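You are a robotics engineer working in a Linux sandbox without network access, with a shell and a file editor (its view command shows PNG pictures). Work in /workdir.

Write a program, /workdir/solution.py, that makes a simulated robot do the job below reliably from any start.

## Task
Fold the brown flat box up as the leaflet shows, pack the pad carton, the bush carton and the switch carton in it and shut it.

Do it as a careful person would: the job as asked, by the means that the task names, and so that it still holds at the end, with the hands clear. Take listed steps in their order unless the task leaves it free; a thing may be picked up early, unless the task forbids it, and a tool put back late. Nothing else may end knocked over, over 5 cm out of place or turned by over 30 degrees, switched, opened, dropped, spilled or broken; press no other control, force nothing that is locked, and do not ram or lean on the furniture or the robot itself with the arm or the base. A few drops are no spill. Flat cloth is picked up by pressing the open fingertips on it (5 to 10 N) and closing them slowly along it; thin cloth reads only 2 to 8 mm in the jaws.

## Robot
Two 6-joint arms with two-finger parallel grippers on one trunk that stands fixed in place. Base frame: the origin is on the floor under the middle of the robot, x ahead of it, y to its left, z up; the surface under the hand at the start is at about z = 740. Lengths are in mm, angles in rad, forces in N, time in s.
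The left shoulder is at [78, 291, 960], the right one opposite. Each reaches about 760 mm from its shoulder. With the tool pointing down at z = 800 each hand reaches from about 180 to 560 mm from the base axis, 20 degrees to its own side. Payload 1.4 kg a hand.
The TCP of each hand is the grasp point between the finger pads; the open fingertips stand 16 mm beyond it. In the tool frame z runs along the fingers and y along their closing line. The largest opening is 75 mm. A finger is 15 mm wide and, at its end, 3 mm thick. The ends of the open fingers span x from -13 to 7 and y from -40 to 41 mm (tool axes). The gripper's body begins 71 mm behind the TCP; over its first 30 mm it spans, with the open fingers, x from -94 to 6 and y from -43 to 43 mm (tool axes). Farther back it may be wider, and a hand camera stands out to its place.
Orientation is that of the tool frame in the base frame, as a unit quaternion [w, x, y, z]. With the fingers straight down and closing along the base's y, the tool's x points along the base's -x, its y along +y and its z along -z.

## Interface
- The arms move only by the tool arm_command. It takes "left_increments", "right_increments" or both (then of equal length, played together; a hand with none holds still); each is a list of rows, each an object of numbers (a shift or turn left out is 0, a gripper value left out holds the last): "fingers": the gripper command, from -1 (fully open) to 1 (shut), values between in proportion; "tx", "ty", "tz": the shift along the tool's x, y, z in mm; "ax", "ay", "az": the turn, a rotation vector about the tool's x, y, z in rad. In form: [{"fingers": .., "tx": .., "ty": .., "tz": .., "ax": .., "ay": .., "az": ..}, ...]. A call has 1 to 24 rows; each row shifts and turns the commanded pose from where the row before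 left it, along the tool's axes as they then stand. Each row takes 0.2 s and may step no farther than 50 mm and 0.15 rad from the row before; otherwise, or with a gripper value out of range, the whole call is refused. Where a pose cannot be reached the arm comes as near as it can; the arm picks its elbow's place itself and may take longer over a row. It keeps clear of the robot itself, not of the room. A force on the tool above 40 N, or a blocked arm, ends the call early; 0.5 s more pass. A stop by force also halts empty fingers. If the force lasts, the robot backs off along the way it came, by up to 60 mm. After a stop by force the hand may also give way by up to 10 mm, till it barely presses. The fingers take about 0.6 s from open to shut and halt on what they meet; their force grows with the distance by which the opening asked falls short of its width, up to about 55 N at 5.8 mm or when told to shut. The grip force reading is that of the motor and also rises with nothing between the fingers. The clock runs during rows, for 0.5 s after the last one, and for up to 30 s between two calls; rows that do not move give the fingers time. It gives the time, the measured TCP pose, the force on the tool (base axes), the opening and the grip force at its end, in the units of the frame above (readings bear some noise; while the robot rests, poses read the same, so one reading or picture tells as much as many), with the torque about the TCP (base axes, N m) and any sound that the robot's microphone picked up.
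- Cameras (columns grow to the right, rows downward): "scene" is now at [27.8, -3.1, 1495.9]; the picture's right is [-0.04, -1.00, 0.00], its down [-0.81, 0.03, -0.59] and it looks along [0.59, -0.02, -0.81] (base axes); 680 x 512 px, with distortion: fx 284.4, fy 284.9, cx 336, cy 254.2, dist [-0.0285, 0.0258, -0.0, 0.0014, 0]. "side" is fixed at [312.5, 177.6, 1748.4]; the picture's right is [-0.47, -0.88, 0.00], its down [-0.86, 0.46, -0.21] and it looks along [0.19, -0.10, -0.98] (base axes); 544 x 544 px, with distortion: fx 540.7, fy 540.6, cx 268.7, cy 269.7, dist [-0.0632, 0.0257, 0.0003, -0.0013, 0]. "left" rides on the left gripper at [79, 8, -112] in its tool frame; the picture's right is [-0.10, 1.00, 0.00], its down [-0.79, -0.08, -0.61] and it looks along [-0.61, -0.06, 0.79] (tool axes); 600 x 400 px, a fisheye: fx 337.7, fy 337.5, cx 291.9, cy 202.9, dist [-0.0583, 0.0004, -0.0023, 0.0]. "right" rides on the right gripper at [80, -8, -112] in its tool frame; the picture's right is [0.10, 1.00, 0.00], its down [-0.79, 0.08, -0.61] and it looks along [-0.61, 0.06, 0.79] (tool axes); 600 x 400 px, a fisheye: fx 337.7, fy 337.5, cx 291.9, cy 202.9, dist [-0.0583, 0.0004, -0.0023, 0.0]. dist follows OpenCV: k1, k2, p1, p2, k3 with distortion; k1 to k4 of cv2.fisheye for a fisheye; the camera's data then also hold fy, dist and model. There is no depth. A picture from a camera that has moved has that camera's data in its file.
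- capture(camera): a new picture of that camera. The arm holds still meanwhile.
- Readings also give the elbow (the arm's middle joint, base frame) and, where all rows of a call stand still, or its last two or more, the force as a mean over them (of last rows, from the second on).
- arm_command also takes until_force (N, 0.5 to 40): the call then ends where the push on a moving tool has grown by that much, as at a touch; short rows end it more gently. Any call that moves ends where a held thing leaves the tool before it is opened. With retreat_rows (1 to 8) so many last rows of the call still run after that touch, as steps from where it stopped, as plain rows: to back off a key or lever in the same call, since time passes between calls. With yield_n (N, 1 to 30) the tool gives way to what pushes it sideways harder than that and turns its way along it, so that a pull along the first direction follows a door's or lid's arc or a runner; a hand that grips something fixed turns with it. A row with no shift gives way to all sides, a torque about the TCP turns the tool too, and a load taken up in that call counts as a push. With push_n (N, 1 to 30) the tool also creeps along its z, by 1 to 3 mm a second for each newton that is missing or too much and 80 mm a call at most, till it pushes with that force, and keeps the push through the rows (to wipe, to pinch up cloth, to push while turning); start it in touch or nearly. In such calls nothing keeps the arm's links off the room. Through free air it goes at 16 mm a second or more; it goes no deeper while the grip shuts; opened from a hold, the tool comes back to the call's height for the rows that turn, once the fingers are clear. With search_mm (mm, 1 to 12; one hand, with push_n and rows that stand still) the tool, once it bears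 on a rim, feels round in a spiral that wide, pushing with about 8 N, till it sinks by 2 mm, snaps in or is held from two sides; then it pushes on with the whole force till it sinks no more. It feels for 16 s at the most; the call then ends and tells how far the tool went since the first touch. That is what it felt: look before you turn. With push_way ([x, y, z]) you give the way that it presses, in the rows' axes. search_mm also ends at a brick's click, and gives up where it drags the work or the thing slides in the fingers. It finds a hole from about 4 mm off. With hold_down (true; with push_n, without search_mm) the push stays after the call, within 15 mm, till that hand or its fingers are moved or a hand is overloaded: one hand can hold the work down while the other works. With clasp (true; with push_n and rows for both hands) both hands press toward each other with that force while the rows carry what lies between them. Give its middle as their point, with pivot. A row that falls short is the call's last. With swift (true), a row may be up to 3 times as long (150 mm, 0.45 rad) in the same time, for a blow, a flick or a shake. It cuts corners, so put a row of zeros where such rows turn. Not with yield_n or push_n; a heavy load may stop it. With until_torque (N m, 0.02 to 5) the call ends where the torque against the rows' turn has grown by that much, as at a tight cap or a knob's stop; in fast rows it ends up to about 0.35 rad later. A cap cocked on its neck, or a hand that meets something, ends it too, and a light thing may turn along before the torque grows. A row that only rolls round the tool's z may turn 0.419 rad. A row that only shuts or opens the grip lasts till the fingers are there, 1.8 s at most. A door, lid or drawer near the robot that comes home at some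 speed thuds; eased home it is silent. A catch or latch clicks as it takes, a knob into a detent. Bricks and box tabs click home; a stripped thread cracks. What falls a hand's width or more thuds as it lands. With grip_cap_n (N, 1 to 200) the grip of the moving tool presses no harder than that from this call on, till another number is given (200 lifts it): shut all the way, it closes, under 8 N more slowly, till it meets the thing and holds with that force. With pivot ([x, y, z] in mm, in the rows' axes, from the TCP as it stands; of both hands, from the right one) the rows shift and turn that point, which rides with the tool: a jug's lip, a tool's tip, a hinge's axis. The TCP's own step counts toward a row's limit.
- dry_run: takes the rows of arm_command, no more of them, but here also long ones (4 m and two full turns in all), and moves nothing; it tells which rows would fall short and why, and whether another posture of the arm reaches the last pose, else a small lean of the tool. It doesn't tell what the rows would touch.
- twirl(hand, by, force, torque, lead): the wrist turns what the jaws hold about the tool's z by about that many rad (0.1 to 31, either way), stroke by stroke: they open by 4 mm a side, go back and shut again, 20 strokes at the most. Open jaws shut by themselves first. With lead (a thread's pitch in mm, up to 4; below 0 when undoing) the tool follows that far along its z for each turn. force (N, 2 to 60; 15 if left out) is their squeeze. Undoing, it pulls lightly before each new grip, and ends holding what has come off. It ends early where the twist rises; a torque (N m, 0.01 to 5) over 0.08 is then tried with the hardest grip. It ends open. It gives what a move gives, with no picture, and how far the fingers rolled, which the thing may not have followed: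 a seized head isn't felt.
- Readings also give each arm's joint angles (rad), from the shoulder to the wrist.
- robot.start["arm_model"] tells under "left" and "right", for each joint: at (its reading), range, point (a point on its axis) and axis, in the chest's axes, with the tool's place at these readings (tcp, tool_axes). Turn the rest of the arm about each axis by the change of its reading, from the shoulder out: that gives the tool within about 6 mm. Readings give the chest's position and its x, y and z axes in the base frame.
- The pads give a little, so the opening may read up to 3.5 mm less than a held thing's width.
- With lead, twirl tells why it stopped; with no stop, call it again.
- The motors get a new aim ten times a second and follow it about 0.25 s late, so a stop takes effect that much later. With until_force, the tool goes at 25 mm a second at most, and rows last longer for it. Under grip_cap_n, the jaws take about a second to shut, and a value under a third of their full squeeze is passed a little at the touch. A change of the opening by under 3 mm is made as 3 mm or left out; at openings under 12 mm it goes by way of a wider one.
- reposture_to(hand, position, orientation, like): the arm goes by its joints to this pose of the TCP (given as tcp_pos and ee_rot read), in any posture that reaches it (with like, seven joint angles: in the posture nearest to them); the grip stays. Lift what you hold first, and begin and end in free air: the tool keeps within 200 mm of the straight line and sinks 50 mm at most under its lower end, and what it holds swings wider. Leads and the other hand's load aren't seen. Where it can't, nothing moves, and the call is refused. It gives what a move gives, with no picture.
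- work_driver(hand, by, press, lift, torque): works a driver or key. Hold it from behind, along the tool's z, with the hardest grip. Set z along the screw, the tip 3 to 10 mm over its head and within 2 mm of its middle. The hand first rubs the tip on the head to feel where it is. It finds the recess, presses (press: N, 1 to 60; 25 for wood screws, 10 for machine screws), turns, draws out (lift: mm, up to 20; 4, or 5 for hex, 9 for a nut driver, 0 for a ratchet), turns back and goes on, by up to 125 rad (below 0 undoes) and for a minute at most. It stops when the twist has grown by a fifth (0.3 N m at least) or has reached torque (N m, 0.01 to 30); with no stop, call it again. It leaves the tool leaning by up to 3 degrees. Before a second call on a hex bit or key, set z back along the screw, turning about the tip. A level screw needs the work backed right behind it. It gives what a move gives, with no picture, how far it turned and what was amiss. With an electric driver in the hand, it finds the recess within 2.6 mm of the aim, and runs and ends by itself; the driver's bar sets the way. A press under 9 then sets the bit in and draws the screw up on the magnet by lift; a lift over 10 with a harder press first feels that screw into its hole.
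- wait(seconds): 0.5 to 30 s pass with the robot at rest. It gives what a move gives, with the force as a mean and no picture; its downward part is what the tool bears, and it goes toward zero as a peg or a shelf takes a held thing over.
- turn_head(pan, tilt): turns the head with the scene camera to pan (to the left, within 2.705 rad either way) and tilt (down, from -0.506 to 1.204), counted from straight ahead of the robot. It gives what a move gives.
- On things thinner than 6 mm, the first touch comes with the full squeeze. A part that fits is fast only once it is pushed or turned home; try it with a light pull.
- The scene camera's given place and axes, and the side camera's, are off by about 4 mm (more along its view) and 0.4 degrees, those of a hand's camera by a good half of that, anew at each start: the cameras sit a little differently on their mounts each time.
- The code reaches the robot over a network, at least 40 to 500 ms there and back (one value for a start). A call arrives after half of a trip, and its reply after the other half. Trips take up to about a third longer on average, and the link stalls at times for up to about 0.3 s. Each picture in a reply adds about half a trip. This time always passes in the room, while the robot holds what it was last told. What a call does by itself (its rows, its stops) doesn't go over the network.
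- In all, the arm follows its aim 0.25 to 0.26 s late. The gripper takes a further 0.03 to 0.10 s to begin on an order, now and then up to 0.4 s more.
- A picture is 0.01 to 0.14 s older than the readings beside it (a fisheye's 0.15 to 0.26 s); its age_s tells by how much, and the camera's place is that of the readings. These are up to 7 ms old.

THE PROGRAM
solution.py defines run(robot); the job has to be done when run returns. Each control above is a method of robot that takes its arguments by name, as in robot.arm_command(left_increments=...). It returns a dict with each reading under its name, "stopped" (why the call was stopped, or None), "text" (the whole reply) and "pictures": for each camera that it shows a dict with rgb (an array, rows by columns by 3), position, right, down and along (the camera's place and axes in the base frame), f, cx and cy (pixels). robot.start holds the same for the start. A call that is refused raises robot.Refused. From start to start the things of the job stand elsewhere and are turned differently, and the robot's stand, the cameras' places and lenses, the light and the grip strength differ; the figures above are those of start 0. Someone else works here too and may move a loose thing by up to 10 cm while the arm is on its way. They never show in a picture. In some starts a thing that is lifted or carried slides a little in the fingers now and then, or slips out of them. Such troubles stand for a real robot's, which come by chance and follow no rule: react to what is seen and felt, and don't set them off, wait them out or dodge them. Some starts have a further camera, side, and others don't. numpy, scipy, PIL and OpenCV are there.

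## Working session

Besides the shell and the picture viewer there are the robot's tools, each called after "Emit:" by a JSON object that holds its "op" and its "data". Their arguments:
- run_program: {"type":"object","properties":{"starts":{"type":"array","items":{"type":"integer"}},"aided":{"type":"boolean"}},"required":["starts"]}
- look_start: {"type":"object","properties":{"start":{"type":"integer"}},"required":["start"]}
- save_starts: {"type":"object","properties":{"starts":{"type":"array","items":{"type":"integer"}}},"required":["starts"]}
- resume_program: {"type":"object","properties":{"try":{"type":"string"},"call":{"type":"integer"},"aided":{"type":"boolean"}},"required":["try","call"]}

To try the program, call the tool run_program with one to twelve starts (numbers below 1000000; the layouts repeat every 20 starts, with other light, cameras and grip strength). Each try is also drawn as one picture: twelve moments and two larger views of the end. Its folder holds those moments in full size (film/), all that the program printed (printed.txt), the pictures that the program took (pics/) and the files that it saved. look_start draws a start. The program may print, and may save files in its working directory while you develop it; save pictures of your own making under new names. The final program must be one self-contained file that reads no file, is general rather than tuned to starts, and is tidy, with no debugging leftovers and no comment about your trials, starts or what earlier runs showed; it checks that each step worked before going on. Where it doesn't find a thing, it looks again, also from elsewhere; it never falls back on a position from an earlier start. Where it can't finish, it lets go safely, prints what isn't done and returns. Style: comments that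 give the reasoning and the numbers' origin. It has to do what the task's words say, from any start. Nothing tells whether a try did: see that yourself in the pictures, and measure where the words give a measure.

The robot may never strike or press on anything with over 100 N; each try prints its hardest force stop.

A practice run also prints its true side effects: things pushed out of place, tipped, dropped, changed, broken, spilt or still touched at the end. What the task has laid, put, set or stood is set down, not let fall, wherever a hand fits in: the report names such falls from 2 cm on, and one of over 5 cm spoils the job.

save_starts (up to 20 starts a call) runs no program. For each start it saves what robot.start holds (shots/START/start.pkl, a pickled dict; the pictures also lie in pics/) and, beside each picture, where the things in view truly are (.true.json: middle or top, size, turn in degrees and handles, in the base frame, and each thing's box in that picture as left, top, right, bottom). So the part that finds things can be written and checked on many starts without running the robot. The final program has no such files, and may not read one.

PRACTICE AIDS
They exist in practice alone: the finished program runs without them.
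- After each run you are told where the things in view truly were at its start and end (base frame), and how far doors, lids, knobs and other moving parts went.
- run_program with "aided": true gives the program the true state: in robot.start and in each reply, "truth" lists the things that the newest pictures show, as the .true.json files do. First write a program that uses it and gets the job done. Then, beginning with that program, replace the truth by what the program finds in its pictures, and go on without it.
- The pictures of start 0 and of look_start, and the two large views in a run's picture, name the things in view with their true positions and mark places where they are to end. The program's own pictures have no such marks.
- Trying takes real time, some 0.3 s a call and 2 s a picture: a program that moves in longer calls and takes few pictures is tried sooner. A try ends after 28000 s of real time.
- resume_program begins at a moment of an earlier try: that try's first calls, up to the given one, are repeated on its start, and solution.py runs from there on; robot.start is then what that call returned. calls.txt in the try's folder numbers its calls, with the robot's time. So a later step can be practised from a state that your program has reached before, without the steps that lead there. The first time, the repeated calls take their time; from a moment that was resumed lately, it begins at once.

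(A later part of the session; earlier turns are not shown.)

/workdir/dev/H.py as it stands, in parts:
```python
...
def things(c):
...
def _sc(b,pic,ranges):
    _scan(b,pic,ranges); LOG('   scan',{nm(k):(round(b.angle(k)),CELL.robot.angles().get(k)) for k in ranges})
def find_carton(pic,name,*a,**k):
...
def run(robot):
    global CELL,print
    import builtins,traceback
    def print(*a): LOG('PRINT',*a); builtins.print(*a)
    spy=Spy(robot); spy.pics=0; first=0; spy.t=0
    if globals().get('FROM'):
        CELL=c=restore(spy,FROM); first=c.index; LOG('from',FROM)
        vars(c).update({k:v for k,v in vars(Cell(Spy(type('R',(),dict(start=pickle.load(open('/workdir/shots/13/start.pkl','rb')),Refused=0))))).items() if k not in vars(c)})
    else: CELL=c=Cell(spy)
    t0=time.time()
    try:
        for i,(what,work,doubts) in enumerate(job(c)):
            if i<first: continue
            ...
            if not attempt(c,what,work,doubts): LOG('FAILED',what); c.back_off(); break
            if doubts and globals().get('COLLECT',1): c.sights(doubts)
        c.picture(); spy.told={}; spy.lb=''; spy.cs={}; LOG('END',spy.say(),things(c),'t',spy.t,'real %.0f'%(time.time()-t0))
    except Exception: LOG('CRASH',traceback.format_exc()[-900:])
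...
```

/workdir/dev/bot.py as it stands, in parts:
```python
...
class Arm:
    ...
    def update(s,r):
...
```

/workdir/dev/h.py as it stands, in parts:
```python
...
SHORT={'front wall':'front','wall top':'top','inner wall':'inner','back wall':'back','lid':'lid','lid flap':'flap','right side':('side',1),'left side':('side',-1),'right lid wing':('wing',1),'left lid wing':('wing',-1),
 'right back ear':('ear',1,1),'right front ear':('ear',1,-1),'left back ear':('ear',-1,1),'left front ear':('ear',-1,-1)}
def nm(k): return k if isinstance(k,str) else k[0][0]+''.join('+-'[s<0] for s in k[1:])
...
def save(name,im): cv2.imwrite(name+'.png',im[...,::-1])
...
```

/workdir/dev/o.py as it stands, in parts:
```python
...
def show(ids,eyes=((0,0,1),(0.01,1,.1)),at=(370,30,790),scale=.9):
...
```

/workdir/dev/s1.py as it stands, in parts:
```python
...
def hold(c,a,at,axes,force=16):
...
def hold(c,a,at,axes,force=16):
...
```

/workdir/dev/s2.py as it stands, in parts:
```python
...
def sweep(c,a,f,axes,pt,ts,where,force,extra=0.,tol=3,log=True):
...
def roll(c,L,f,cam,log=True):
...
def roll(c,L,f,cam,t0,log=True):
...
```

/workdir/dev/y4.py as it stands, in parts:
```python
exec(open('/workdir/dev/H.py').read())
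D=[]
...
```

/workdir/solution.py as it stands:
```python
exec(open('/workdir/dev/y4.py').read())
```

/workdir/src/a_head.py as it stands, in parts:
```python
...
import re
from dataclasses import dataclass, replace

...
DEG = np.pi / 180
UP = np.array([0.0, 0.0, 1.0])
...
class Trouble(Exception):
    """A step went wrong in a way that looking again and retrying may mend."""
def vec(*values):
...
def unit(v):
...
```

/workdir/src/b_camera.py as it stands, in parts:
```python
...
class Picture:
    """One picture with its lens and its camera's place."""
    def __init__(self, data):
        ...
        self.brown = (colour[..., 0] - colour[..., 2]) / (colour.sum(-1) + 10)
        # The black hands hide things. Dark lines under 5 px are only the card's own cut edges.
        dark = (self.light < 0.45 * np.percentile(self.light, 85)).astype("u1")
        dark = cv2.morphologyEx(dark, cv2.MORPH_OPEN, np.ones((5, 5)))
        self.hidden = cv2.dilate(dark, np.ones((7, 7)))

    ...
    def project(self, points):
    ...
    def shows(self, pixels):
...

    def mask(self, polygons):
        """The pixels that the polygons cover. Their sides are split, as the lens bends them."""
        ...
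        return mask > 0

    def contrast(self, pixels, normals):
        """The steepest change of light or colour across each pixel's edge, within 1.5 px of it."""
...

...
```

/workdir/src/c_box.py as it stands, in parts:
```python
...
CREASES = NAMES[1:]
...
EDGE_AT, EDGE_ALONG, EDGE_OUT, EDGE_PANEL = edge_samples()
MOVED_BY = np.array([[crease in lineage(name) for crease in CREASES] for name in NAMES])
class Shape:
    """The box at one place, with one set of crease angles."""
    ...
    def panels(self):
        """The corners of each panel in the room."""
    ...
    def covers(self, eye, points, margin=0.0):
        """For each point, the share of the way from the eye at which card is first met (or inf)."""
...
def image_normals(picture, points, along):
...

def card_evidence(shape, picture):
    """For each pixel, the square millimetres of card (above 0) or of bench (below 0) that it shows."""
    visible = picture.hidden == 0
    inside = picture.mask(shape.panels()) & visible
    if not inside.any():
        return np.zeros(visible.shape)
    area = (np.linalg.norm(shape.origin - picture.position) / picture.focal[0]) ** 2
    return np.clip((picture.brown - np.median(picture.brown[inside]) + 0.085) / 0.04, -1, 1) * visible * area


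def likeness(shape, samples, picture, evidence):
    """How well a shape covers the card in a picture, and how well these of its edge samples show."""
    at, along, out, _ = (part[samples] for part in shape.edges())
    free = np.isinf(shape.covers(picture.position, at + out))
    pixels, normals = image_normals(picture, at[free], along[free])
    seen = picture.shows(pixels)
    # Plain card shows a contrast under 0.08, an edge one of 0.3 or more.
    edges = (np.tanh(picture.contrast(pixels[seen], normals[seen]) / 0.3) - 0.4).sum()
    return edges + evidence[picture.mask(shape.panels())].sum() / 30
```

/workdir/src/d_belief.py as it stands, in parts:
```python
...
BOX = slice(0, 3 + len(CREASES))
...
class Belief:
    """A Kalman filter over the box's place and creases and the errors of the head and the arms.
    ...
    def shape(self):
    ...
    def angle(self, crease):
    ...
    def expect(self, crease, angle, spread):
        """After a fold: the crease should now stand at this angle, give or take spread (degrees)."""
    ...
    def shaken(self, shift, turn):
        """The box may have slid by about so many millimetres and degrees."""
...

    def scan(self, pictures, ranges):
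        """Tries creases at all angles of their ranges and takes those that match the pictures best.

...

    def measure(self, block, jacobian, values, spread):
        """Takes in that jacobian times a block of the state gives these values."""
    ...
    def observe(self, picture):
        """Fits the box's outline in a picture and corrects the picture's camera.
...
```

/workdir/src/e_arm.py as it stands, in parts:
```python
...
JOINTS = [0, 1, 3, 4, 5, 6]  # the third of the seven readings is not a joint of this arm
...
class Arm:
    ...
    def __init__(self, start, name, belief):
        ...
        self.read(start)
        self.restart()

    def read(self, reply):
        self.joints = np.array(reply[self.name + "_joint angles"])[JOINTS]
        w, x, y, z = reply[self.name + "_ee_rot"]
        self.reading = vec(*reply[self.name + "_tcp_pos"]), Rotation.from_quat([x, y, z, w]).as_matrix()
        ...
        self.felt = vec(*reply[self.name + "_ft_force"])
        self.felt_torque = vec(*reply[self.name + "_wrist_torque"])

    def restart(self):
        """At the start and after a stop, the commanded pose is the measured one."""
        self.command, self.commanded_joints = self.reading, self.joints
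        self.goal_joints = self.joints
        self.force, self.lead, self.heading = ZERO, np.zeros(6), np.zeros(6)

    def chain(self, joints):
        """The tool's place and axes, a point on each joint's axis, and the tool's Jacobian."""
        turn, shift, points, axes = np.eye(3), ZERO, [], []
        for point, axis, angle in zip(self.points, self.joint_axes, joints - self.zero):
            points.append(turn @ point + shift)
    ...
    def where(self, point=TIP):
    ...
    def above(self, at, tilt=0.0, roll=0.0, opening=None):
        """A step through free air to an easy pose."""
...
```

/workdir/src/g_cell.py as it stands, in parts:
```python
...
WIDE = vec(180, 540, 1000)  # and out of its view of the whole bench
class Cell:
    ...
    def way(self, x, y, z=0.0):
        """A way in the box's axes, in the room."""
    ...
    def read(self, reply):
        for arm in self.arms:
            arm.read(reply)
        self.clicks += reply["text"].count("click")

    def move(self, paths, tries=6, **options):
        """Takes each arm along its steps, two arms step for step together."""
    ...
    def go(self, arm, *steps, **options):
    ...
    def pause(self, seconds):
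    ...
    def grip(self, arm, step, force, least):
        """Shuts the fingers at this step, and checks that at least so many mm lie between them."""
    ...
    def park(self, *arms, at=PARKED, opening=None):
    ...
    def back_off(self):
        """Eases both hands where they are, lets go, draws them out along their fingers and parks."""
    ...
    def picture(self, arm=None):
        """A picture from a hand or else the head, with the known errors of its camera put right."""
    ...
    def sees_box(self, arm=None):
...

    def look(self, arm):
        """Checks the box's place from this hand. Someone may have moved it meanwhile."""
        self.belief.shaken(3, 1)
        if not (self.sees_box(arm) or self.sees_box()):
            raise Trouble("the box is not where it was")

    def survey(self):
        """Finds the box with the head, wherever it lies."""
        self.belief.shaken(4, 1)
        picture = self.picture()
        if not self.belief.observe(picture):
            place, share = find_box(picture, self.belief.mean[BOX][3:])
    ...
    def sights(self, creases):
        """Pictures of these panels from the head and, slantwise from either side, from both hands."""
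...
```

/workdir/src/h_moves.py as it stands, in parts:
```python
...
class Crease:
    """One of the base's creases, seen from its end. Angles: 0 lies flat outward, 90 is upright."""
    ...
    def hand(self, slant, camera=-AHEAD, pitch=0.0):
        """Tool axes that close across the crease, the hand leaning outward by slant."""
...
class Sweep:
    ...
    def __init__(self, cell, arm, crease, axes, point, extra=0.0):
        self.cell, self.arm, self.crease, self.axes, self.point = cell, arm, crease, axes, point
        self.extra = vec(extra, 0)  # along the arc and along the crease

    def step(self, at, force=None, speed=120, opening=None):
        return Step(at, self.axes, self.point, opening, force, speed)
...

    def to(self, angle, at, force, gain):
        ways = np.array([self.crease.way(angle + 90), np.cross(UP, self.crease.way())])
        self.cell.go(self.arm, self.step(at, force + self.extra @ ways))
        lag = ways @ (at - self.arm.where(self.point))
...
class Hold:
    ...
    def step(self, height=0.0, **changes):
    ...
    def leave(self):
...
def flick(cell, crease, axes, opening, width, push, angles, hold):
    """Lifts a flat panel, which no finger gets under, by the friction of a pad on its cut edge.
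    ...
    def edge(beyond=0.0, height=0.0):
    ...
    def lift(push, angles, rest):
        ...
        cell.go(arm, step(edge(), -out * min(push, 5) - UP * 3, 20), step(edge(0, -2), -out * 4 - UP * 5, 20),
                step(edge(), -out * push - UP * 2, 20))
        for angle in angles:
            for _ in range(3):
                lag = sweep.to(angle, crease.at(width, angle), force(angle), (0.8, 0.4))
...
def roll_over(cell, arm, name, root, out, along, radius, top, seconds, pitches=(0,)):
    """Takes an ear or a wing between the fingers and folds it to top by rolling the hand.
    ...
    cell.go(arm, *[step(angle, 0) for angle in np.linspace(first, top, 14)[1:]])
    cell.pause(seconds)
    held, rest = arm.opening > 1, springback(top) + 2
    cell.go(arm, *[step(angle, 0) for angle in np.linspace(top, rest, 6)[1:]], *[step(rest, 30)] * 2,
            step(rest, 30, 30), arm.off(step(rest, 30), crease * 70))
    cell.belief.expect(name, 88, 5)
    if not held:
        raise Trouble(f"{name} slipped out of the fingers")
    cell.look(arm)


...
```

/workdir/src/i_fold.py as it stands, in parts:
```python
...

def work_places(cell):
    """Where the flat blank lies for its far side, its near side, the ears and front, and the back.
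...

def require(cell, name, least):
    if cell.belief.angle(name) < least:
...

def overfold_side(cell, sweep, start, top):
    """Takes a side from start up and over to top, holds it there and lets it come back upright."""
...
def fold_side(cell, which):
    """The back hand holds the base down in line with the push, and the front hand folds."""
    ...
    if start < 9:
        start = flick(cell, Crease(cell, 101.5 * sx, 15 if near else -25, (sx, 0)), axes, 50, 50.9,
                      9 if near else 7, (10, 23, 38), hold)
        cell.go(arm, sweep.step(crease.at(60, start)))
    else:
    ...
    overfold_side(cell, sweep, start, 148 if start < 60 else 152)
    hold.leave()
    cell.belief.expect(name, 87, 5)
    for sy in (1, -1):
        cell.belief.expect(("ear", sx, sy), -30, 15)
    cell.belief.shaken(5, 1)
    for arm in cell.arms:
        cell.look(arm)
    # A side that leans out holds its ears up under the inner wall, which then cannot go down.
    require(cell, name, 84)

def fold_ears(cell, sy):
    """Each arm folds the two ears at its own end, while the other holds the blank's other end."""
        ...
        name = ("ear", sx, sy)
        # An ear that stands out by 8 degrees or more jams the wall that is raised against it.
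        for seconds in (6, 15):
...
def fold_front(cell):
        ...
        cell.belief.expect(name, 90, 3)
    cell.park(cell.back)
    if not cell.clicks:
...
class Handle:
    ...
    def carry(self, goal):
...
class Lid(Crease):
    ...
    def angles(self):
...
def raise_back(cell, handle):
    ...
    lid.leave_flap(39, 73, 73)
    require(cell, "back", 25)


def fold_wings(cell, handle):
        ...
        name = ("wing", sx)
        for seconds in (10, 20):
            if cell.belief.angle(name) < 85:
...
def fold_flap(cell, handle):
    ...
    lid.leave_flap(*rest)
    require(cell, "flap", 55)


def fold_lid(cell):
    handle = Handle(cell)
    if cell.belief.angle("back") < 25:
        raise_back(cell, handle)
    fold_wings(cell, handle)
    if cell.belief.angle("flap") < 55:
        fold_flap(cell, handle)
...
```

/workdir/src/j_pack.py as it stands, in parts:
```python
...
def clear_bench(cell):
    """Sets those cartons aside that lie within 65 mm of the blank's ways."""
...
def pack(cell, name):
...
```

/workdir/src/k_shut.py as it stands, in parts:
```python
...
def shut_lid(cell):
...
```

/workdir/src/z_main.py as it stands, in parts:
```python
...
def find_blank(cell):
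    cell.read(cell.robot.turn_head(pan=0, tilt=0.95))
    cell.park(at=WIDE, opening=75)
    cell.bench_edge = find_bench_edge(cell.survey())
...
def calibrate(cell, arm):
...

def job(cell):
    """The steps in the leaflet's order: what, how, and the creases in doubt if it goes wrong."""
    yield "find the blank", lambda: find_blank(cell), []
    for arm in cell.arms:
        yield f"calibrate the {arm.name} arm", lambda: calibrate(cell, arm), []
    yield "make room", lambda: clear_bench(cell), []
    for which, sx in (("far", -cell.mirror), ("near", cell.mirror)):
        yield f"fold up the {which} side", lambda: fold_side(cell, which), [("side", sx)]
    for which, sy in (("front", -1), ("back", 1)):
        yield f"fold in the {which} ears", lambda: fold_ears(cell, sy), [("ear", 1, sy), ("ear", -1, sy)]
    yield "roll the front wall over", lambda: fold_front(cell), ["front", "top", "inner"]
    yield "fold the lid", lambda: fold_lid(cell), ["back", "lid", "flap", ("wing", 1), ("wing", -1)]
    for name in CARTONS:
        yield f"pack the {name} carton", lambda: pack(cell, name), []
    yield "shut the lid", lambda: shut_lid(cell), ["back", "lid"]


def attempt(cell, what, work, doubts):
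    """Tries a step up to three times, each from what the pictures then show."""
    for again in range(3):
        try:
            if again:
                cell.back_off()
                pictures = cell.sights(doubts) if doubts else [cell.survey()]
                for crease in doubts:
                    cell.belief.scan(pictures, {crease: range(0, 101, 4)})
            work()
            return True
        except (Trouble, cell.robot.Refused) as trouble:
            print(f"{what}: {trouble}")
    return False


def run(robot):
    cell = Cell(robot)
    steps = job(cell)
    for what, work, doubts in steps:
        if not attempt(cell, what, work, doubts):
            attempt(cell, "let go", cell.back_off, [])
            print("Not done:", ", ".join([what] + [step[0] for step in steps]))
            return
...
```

```bash
cd /workdir && cat > dev/ts.py <<'E'
SRC='/workdir/src'
exec(open('/workdir/dev/h.py').read())
def load(f):
    d=pickle.load(open(f,'rb')); b=Belief(); vars(b).update(d['belief']); P=[]
    for v in d['pics']:
        p=Picture(dict(rgb=v['rgb'],position=v['position'],right=v['axes'][:,0],down=v['axes'][:,1],along=v['axes'][:,2],f=1,cx=0,cy=0)); vars(p).update(v); P.append(p)
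    return d,b,P
def draw(p,sh):
    im=p.rgb.copy()
    for c in sh.panels():
        pts=np.linspace(c,np.roll(c,-1,0),6,endpoint=False,axis=1).reshape(-1,3); cv2.polylines(im,[(p.project(pts)*16).round().astype('i4')],True,(255,0,0),1,cv2.LINE_AA,4)
    return im
if __name__=='__main__' and len(sys.argv)>1 and sys.argv[1]=='all':
  for f in sorted(glob.glob('/workdir/runs/%s/sight*.pkl'%sys.argv[2])):
    d,b,P=load(f); o=''; t0=time.time()
    for k in d['creases']:
        was=b.angle(k); b.scan(P,{k:range(-40 if k[0]=='ear' else 0,121,4)}); o+=' %s %.0f>%.0f/%.0f'%(nm(k),was,b.angle(k),d['angles'].get(k,np.nan))
    print(f[14:-4],d['index'],o,(b.mean[:2]-d['box'][:2]).round())
E
python3 dev/ts.py all '089*'
```

```text
089_start0/sight131 4  s- 94>92/90 [-2.  3.]
089_start0/sight164 5  s+ -0>0/1 [-1.  3.]
089_start0/sight192 5  s+ -0>0/1 [-2.  2.]
089_start11/sight115 4  s+ 93>92/92 [-3. -0.]
089_start11/sight155 5  s- -0>0/0 [-2. -2.]
089_start11/sight203 5  s- -2>0/0 [-2. -2.]
089_start13/sight113 4  s- 97>96/96 [-1.  1.]
089_start13/sight149 5  s+ -0>0/0 [-2.  1.]
089_start13/sight214 5  s+ 86>120/86 [1. 1.]
089_start13/sight257 6  e+- 88>120/93 e-- 88>120/95 [-2.  1.]
089_start13/sight290 7  e++ 88>-4/93 e-+ 88>72/86 [4. 2.]
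089_start13/sight318 7  e++ 1>-4/93 e-+ 72>72/86 [-1.  1.]
089_start19/sight122 4  s- 90>88/88 [1. 2.]
089_start19/sight181 5  s+ 90>100/90 [0. 1.]
089_start19/sight219 6  e+- 88>-4/92 e-- 88>88/92 [0. 3.]
089_start19/sight250 7  e++ 88>0/90 e-+ 88>88/92 [-1.  2.]
089_start19/sight328 8  front 90>48/52 top 90>28/51 inner 90>88/64 [0. 1.]
089_start19/sight369 8  front 90>4/15 top 90>60/56 inner 90>60/62 [-1.  0.]
089_start8/sight096 4  s- 97>96/96 [-1. -0.]
089_start8/sight141 5  s+ 0>0/1 [-2.  0.]
089_start8/sight174 5  s+ 0>0/0 [-2. -0.]
```

```bash
cd /workdir && cat > /tmp/b.py <<'E'
import sys; sys.argv=['x']
exec(open('/workdir/dev/ts.py').read())
rows=[]
for f in('089_start13/sight214','089_start19/sight250','089_start19/sight328'):
    d,b,P=load('/workdir/runs/'+f+'.pkl')
    for k,v in d['angles'].items(): b.expect(k,v,1)
    ims=[draw(p,b.shape()) for p in P]; c=P[0].project(b.shape().origin).astype(int)
    rows.append(np.hstack([cv2.resize(ims[0][c[1]-60:c[1]+60,c[0]-70:c[0]+80],(375,300))]+[i[:300,30:570] for i in ims[1:]]))
save('/workdir/pics/m',np.vstack(rows))
E
python3 /tmp/b.py
```

```text
(no output)
```

View /workdir/pics/m.png

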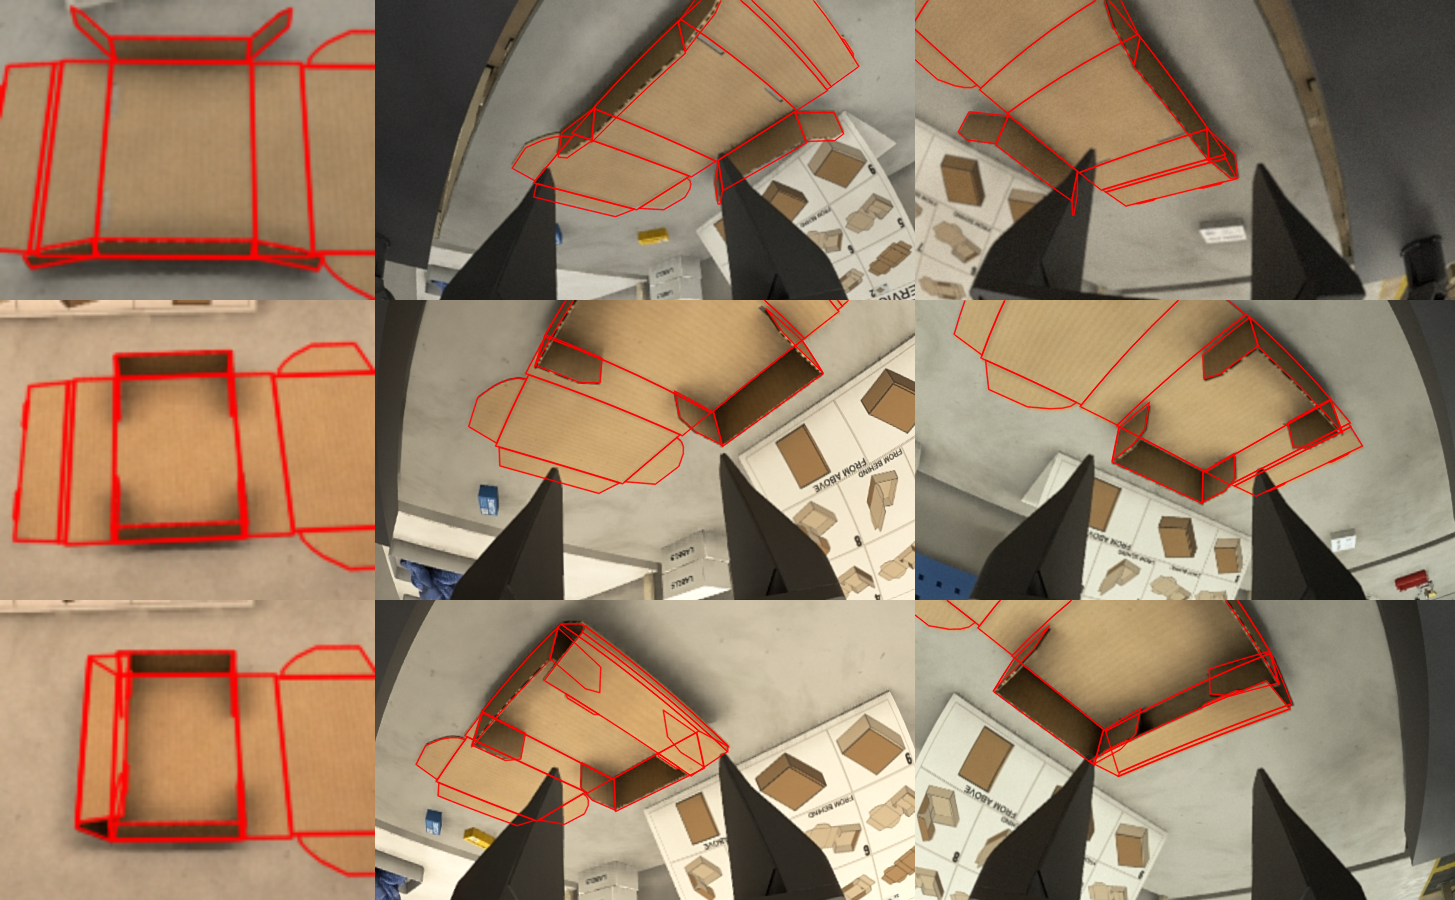

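```bash
cd /workdir && cat > /tmp/e.py <<'E'
def sub(p,a,b,n=1):
    s=open(p).read(); assert s.count(a)>=1,(p,a); open(p,'w').write(s.replace(a,b) if n==0 else s.replace(a,b,n))
def cut(p,a,b,new):
    s=open(p).read(); i=s.index(a); j=s.index(b,i) if b else len(s); open(p,'w').write(s[:i]+new+s[j:])
E
python3 - <<'E'
exec(open('/tmp/e.py').read())
cut('src/b_camera.py','        # The black hands hide','        self.hidden','''        # The black hands hide things. Card in shade is as dark but browner, and dark lines under
        # 5 px are only its cut edges.
        dark = self.light < 0.45 * np.percentile(self.light, 85)
        black = dark & (self.brown < np.median(np.append(self.brown[dark], 0)) + 0.1)
        black = cv2.morphologyEx(black.astype("u1"), cv2.MORPH_OPEN, np.ones((5, 5)))
''')
sub('src/b_camera.py','cv2.dilate(dark,','cv2.dilate(black,')
cut('src/b_camera.py','    def mask(self','    def contrast','''    def draw(self, shape):
        """For each pixel, 0 where it should show no card, 1 on card that faces up, 2 on steep card."""
        image = np.zeros(self.light.shape, "f4")
        for corners in sorted(shape.panels(), key=lambda corners: corners[:, 2].mean()):
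            normal = unit(np.cross(corners[1] - corners[0], corners[2] - corners[0]))
            facing_up = normal[2] * np.sign(normal @ (self.position - corners[0]))
            # The lens bends the sides, so each is drawn in four pieces.
            points = np.linspace(corners, np.roll(corners, -1, 0), 4, endpoint=False, axis=1).reshape(-1, 3)
            cv2.fillPoly(image, [(self.project(points) * 16).round().astype("i4")],
                         np.interp(facing_up, (0.2, 0.7), (2, 1)), shift=4)
        return image

''')
cut('src/c_box.py','def card_evidence',None,'''def card_evidence(shape, picture):
    """For each pixel, whether it shows card and not bench, and steep card and not level, from -1 to 1.

    Both are scaled by the square millimetres that a pixel covers.
    """
    visible = picture.hidden == 0
    level = (picture.draw(shape) == 1) & visible
    if not level.any():
        return np.zeros((2, *visible.shape))
    card = np.clip((picture.brown - np.median(picture.brown[level]) + 0.07) / 0.04, -1, 1)
    # The light comes from above. Steep card shows about half as light as level card.
    steep = np.clip((0.66 - picture.light / np.percentile(picture.light[level], 70)) / 0.1, -1, 1)
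    area = (np.linalg.norm(shape.origin - picture.position) / picture.focal[0]) ** 2
    return np.array([card, steep * (card > 0)]) * visible * area


def likeness(shape, samples, picture, evidence):
    """How well a shape covers the card in a picture, and how well these of its edge samples show."""
    at, along, out, _ = (part[samples] for part in shape.edges())
    free = np.isinf(shape.covers(picture.position, at + out))
    pixels, normals = image_normals(picture, at[free], along[free])
    seen = picture.shows(pixels)
    # Plain card shows a contrast under 0.08, an edge one of 0.3 or more.
    edges = (np.tanh(picture.contrast(pixels[seen], normals[seen]) / 0.3) - 0.4).sum()
    drawn = picture.draw(shape)
    return edges + (evidence[0][drawn > 0].sum() + (evidence[1] * (drawn - 1))[drawn > 1].sum()) / AREA


AREA = 30
''')
E
python3 dev/ts.py all '089*'
```

```text
089_start0/sight131 4  s- 94>92/90 [-2.  3.]
089_start0/sight164 5  s+ -0>0/1 [-1.  3.]
089_start0/sight192 5  s+ -0>0/1 [-2.  2.]
089_start11/sight115 4  s+ 93>92/92 [-3. -0.]
089_start11/sight155 5  s- -0>0/0 [-2. -2.]
089_start11/sight203 5  s- -2>0/0 [-2. -2.]
089_start13/sight113 4  s- 97>96/96 [-1.  1.]
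089_start13/sight149 5  s+ -0>0/0 [-2.  1.]
089_start13/sight214 5  s+ 86>84/86 [1. 1.]
089_start13/sight257 6  e+- 88>96/93 e-- 88>96/95 [-2.  1.]
089_start13/sight290 7  e++ 88>92/93 e-+ 88>88/86 [4. 2.]
089_start13/sight318 7  e++ 1>92/93 e-+ 72>88/86 [-1.  1.]
089_start19/sight122 4  s- 90>88/88 [1. 2.]
089_start19/sight181 5  s+ 90>92/90 [0. 1.]
089_start19/sight219 6  e+- 88>92/92 e-- 88>92/92 [0. 3.]
089_start19/sight250 7  e++ 88>88/90 e-+ 88>92/92 [-1.  2.]
089_start19/sight328 8  front 90>48/52 top 90>32/51 inner 90>88/64 [0. 1.]
089_start19/sight369 8  front 90>4/15 top 90>60/56 inner 90>72/62 [-1.  0.]
089_start8/sight096 4  s- 97>96/96 [-1. -0.]
089_start8/sight141 5  s+ 0>0/1 [-2.  0.]
089_start8/sight174 5  s+ 0>0/0 [-2. -0.]
```

```bash
cd /workdir && python3 - <<'E'
exec(open('/tmp/e.py').read())
sub('src/c_box.py',') / AREA\n\n\nAREA = 30\n',') / 30\n\n\n')
cut('src/d_belief.py','    def scan(','    def measure(','''    def scan(self, pictures, creases):
        """Tries these creases at all angles and takes those that match the pictures best.

        Unlike observe, this needs no good guess, and it also sees card in front of card.
        """
        values, numbers = self.mean[BOX].copy(), [CREASES.index(crease) for crease in creases]
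        moved = MOVED_BY[EDGE_PANEL][:, numbers].any(1)
        evidence = [card_evidence(self.shape(), picture) for picture in pictures]

        def score(angles):
            values[np.add(numbers, 3)] = np.multiply(angles, DEG)
            return sum(likeness(Shape(values), moved, *pair) for pair in zip(pictures, evidence))

        # Only the ears ever bend backward.
        coarse = [range(-56 if crease[0] == "ear" else 0, 113, 8) for crease in creases]
        fine = [range(angle - 6, angle + 7, 2) for angle in max(itertools.product(*coarse), key=score)]
        for crease, angle in zip(creases, max(itertools.product(*fine), key=score)):
            self.expect(crease, angle, 2.5)

''')
cut('src/g_cell.py','    def look(self','    def survey','''    def look(self, arm):
        """Checks the box's place from this hand, else from the head. It may have slid meanwhile."""
        picture = self.picture(arm)
        for shift, turn in ((3, 1), (12, 4)):
            self.belief.shaken(shift, turn)
            if self.belief.observe(picture):
                return
        if not self.sees_box():
            raise Trouble("the box is not where it was")

''')
s=open('src/g_cell.py').read().rstrip('\n')+'''

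    def inspect(self, *groups):
        """Measures the angles of creases, group by group. Those of a group are searched together."""
        pictures = self.sights([crease for group in groups for crease in group])
        for group in groups:
            self.belief.scan(pictures, group)
        for picture in pictures[1:]:
            self.belief.observe(picture)


'''
open('src/g_cell.py','w').write(s)
sub('src/g_cell.py','''            for arm in self.arms:
                arm.restart()
''','''            self.restart()
''')
sub('src/g_cell.py','''    def move(self, paths''','''    def restart(self):
        """Commands each hand to where it is. After a stop its command is only roughly known."""
        for arm in self.arms:
            arm.restart()
            x, y, z, w = Rotation.from_matrix(arm.command[1]).as_quat()
            with suppress(self.robot.Refused):
                self.read(self.robot.reposture_to(hand=arm.name, position=arm.command[0].tolist(),
                                                  orientation=[w, x, y, z], like=arm.readings))

    def move(self, paths''')
sub('src/a_head.py','from dataclasses','from contextlib import suppress\nfrom dataclasses')
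sub('src/e_arm.py','''        self.joints = np.array(reply[self.name + "_joint angles"])[JOINTS]
''','''        self.readings = list(reply[self.name + "_joint angles"])
        self.joints = np.array(self.readings)[JOINTS]
''')
sub('src/e_arm.py','''        self.felt_torque = vec(*reply[self.name + "_wrist_torque"])
''','')
sub('src/e_arm.py','''        """At the start and after a stop, the commanded pose is the measured one."""
''','')
# sweep: keep to the place where the finger landed
sub('src/h_moves.py','''        self.extra = vec(extra, 0)  # along the arc and along the crease
''','''        self.extra = vec(extra, 0)  # along the arc and along the crease
        self.along, self.aside = np.cross(UP, crease.way()), 0.0
''')
cut('src/h_moves.py','    def to(self, angle','        self.cell.go(self.arm, self.step(at, force +','''    def keep_track(self):
        """Stays at the place along the crease where the finger is, as sliding on would cost grip."""
        self.aside = (self.arm.where(self.point) - self.crease.hinge) @ self.along

    def to(self, angle, at, force, gain):
        ways, at = np.array([self.crease.way(angle + 90), self.along]), at + self.aside * self.along
''')
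sub('src/h_moves.py','''                step(edge(), -out * push - UP * 2, 20))
        for angle''','''                step(edge(), -out * push - UP * 2, 20))
        sweep.keep_track()
        for angle''')
sub('src/h_moves.py','''    cell.belief.expect(name, 88, 5)
    if not held:
        raise Trouble(f"{name} slipped out of the fingers")
    cell.look(arm)
''','''    cell.belief.expect(name, 90, 5)
    cell.belief.shaken(5, 2)
    if not held:
        raise Trouble(f"{name} slipped out of the fingers")
''')
cut('src/i_fold.py','def require(','def overfold_side','')
cut('src/i_fold.py','''        start = flick(cell, Crease(cell, 101.5 * sx''','''        cell.go(arm, sweep.step(crease.at(60''','''        # On the near side, an upright hand gives least under the push and the lift together.
        spot, pitch = (15, 0) if near else (-25, -30)
        start = flick(cell, Crease(cell, 101.5 * sx, spot, (sx, 0)), crease.hand(6, cell.way(0, -1), pitch),
                      50, 50.9, 7, (10, 23, 38), hold)
''')
cut('src/i_fold.py','''    for arm in cell.arms:
        cell.look(arm)
    # A side''','def fold_ears','\n\n')
cut('src/i_fold.py','''        # An ear that stands out by''','    hold.leave()','''        if cell.belief.angle(name) < LEAST["ear"]:
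            roll_over(cell, arm, name, (131.5 * sx, 68 * sy), (0, sy), (sx, 0), 41, 166, 6, (0, -10, 10))
''')
sub('src/i_fold.py','''    hold.leave()
    cell.park(arm)
''','''    hold.leave()
''')
sub('src/i_fold.py','def work_places(','''# The least angles at which the creases have to rest. A side that leans out holds its ears up under
# the top, an ear that stands out jams the wall that is raised against it, and a wing lands on the
# side instead of going in behind it. The back wall and the flap only need a start.
LEAST = {"side": 84, "ear": 84, "front": 82, "back": 20, "wing": 82, "flap": 55}


def work_places(''')
sub('src/h_moves.py','    cell.pause(seconds)\n','    cell.pause(seconds if start < 60 else 25)\n')
sub('src/i_fold.py','''    require(cell, "back", 25)
''','')
cut('src/i_fold.py','''        for seconds in (10, 20):''','    cell.park(cell.back)','''        if cell.belief.angle(name) < LEAST["wing"]:
            handle.carry(place)
            roll_over(cell, cell.back, name, (97 * sx, 224), (sx, 0), (0, 1), 31, 168, 10)
''')
sub('src/i_fold.py','''    require(cell, "flap", 55)
''','')
sub('src/i_fold.py','angle("back") < 25','angle("back") < LEAST["back"]')
sub('src/i_fold.py','angle("flap") < 55','angle("flap") < LEAST["flap"]')
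cut('src/z_main.py','def job(','def run(','''def job(cell):
    """The steps in the leaflet's order: what, how, and the creases that show whether it worked."""
    yield "find the blank", lambda: find_blank(cell), []
    for arm in cell.arms:
        yield f"calibrate the {arm.name} arm", lambda: calibrate(cell, arm), []
    yield "make room", lambda: clear_bench(cell), []
    for which, sx in (("far", -cell.mirror), ("near", cell.mirror)):
        creases = [[("side", sx)], [("ear", sx, 1)], [("ear", sx, -1)]]
        yield f"fold up the {which} side", lambda: fold_side(cell, which), creases
    for which, sy in (("front", -1), ("back", 1)):
        yield f"fold in the {which} ears", lambda: fold_ears(cell, sy), [[("ear", 1, sy)], [("ear", -1, sy)]]
    yield "roll the front wall over", lambda: fold_front(cell), [["front", "top"], ["top", "inner"]]
    creases = [["back", "lid"], ["flap"], [("wing", 1)], [("wing", -1)]]
    yield "fold the lid", lambda: fold_lid(cell), creases
    for name in CARTONS:
        yield f"pack the {name} carton", lambda: pack(cell, name), []
    yield "shut the lid", lambda: shut_lid(cell), [["back", "lid"]]


def shortfall(cell, what, creases):
    """What the measured angles leave to be done of a step, in words; empty if it is done."""
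    angle = cell.belief.angle
    if what == "shut the lid":
        total = angle("back") + angle("lid")
        return "" if total > 173 and angle("back") > 80 else f"the lid stands {180 - total:.0f} degrees open"
    names = [group[0] for group in creases][:1 if "side" in what else None]
    short = [name for name in names if angle(name) < LEAST.get(name if isinstance(name, str) else name[0], 0)]
    return ", ".join(f"{name} stands at {angle(name):.0f} degrees" for name in short)


def attempt(cell, what, work, creases):
    """Tries a step up to four times, each from what the pictures then show."""
    for _ in range(4):
        try:
            try:
                work()
                if not creases:
                    return True
            except (Trouble, cell.robot.Refused) as trouble:
                print(f"{what}: {trouble}")
                cell.back_off()
            if not creases:
                cell.survey()
                continue
            cell.inspect(*creases)
            missing = shortfall(cell, what, creases)
            if not missing:
                return True
            print(f"{what}: {missing}")
        except (Trouble, cell.robot.Refused) as trouble:
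            print(f"{what}: {trouble}")
    return False


''')
sub('src/z_main.py','''    cell.park(at=WIDE, opening=75)''','''    cell.restart()
    cell.park(at=WIDE, opening=75)''')
p='dev/H.py'
sub(p,"            if doubts and globals().get('COLLECT',1): c.sights(doubts)\n","")
sub(p,"CELL.robot.angles().get(k)) for k in ranges})","CELL.robot.T.get('brown flat box '+{v:n for n,v in SHORT.items()}[k],{}).get('now')) for k in ranges})")
sub('dev/ts.py',"""    for k in d['creases']:
        was=b.angle(k); b.scan(P,{k:range(-40 if k[0]=='ear' else 0,121,4)}); o+=' %s %.0f>%.0f/%.0f'%(nm(k),was,b.angle(k),d['angles'].get(k,np.nan))
""","""    G={8:[['front','top'],['top','inner']],9:[['back','lid'],['flap'],[('wing',1)],[('wing',-1)]],13:[['back','lid']]}.get(d['index'],[[k] for k in d['creases']]); K=list(dict.fromkeys(d['creases'])); was=[b.angle(k) for k in K]
    for g in G: b.scan(P,g)
    sc=[b.angle(k) for k in K]; fit=[b.observe(p) for p in P[1:]]
    for k,w,s in zip(K,was,sc): o+=' %s %.0f>%.0f>%.0f/%.0f'%(nm(k),w,s,b.angle(k),d['angles'].get(k,np.nan))
    o+=' %s %.0fs'%(fit,time.time()-t0)
""")
E
python3 dev/ts.py all '089*1[39]'; for e in 190 290; do for y in 180 0; do python3 dev/oc.py $e $y 4 5; cat log.txt | cut -c1-150 | grep -v ==; done; done
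```

```text
089_start13/sight113 4  s- 97>98>98/96 [187, 0] 1s [-1. -0.]
089_start13/sight149 5  s+ -0>0>1/0 [195, 163] 1s [-0.  2.]
089_start13/sight214 5  s+ 86>86>86/86 [153, 116] 1s [1. 2.]
089_start13/sight257 6  e+- 88>94>94/93 e-- 88>96>96/95 [141, 0] 1s [-2. -0.]
089_start13/sight290 7  e++ 88>92>92/93 e-+ 88>88>87/86 [131, 89] 1s [1. 1.]
089_start13/sight318 7  e++ 1>90>90/93 e-+ 72>86>86/86 [126, 0] 1s [-1. -1.]
089_start19/sight122 4  s- 90>88>91/88 [182, 133] 1s [1. 2.]
089_start19/sight181 5  s+ 90>90>91/90 [159, 130] 1s [1. 3.]
089_start19/sight219 6  e+- 88>94>94/92 e-- 88>92>92/92 [131, 108] 1s [-1.  2.]
089_start19/sight250 7  e++ 88>90>90/90 e-+ 88>92>92/92 [132, 126] 1s [-1.  2.]
089_start19/sight328 8  front 90>54>54/52 top 90>26>26/51 inner 90>88>88/64 [145, 102] 9s [-0.  1.]
089_start19/sight369 8  front 90>18>20/15 top 90>18>18/56 inner 90>100>100/62 [155, 0] 8s [-2. -0.]
== 4 fold up the far side
== 5 fold up the near side
   43 __init__:90 lim:0.07,r
   46 press:96 lim:0.07,r
== 4 fold up the far side
== 5 fold up the near side
   43 __init__:90 lim:0.07,l
   46 press:96 lim:0.07,l
== 4 fold up the far side
== 5 fold up the near side
   54 lift:148 cmd:2
   55 lift:148 cmd:1
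== 4 fold up the far side
== 5 fold up the near side
   49 lift:148 cmd:7
   52 lift:143 cmd:7
   53 lift:148 cmd:-3
   54 lift:148 cmd:-7
   55 lift:148 cmd:-9
   56 lift:156 cmd:6
```

```bash
cd /workdir; ls; wc -l src/*; cat build.sh; cat dev/use.sh
```

```text
build.sh
dev
log.txt
pics
runs
shots
solution.py
src
start0
tab.py
tab2.py
   57 src/a_head.py
   89 src/b_camera.py
  197 src/c_box.py
  119 src/d_belief.py
  217 src/e_arm.py
  114 src/f_find.py
  177 src/g_cell.py
  298 src/h_moves.py
  308 src/i_fold.py
  152 src/j_pack.py
   80 src/k_shut.py
   90 src/z_main.py
 1898 total
cat /workdir/src/*.py > /workdir/solution.py
# usage: use.sh [run-number step [stop]] : sets solution.py to the harness, resuming at that step
cd /workdir
if [ -n "$1" ] && [ "$1" != "-" ]; then d=$(basename runs/$1*); echo "FROM='$d/ck$2'; STOP=${3:-None}" > solution.py; echo $d; grep "^== $2 " runs/$d/log.txt; else echo "STOP=${2:-None}" > solution.py; fi
echo "exec(open('/workdir/dev/H.py').read())" >> solution.py
```

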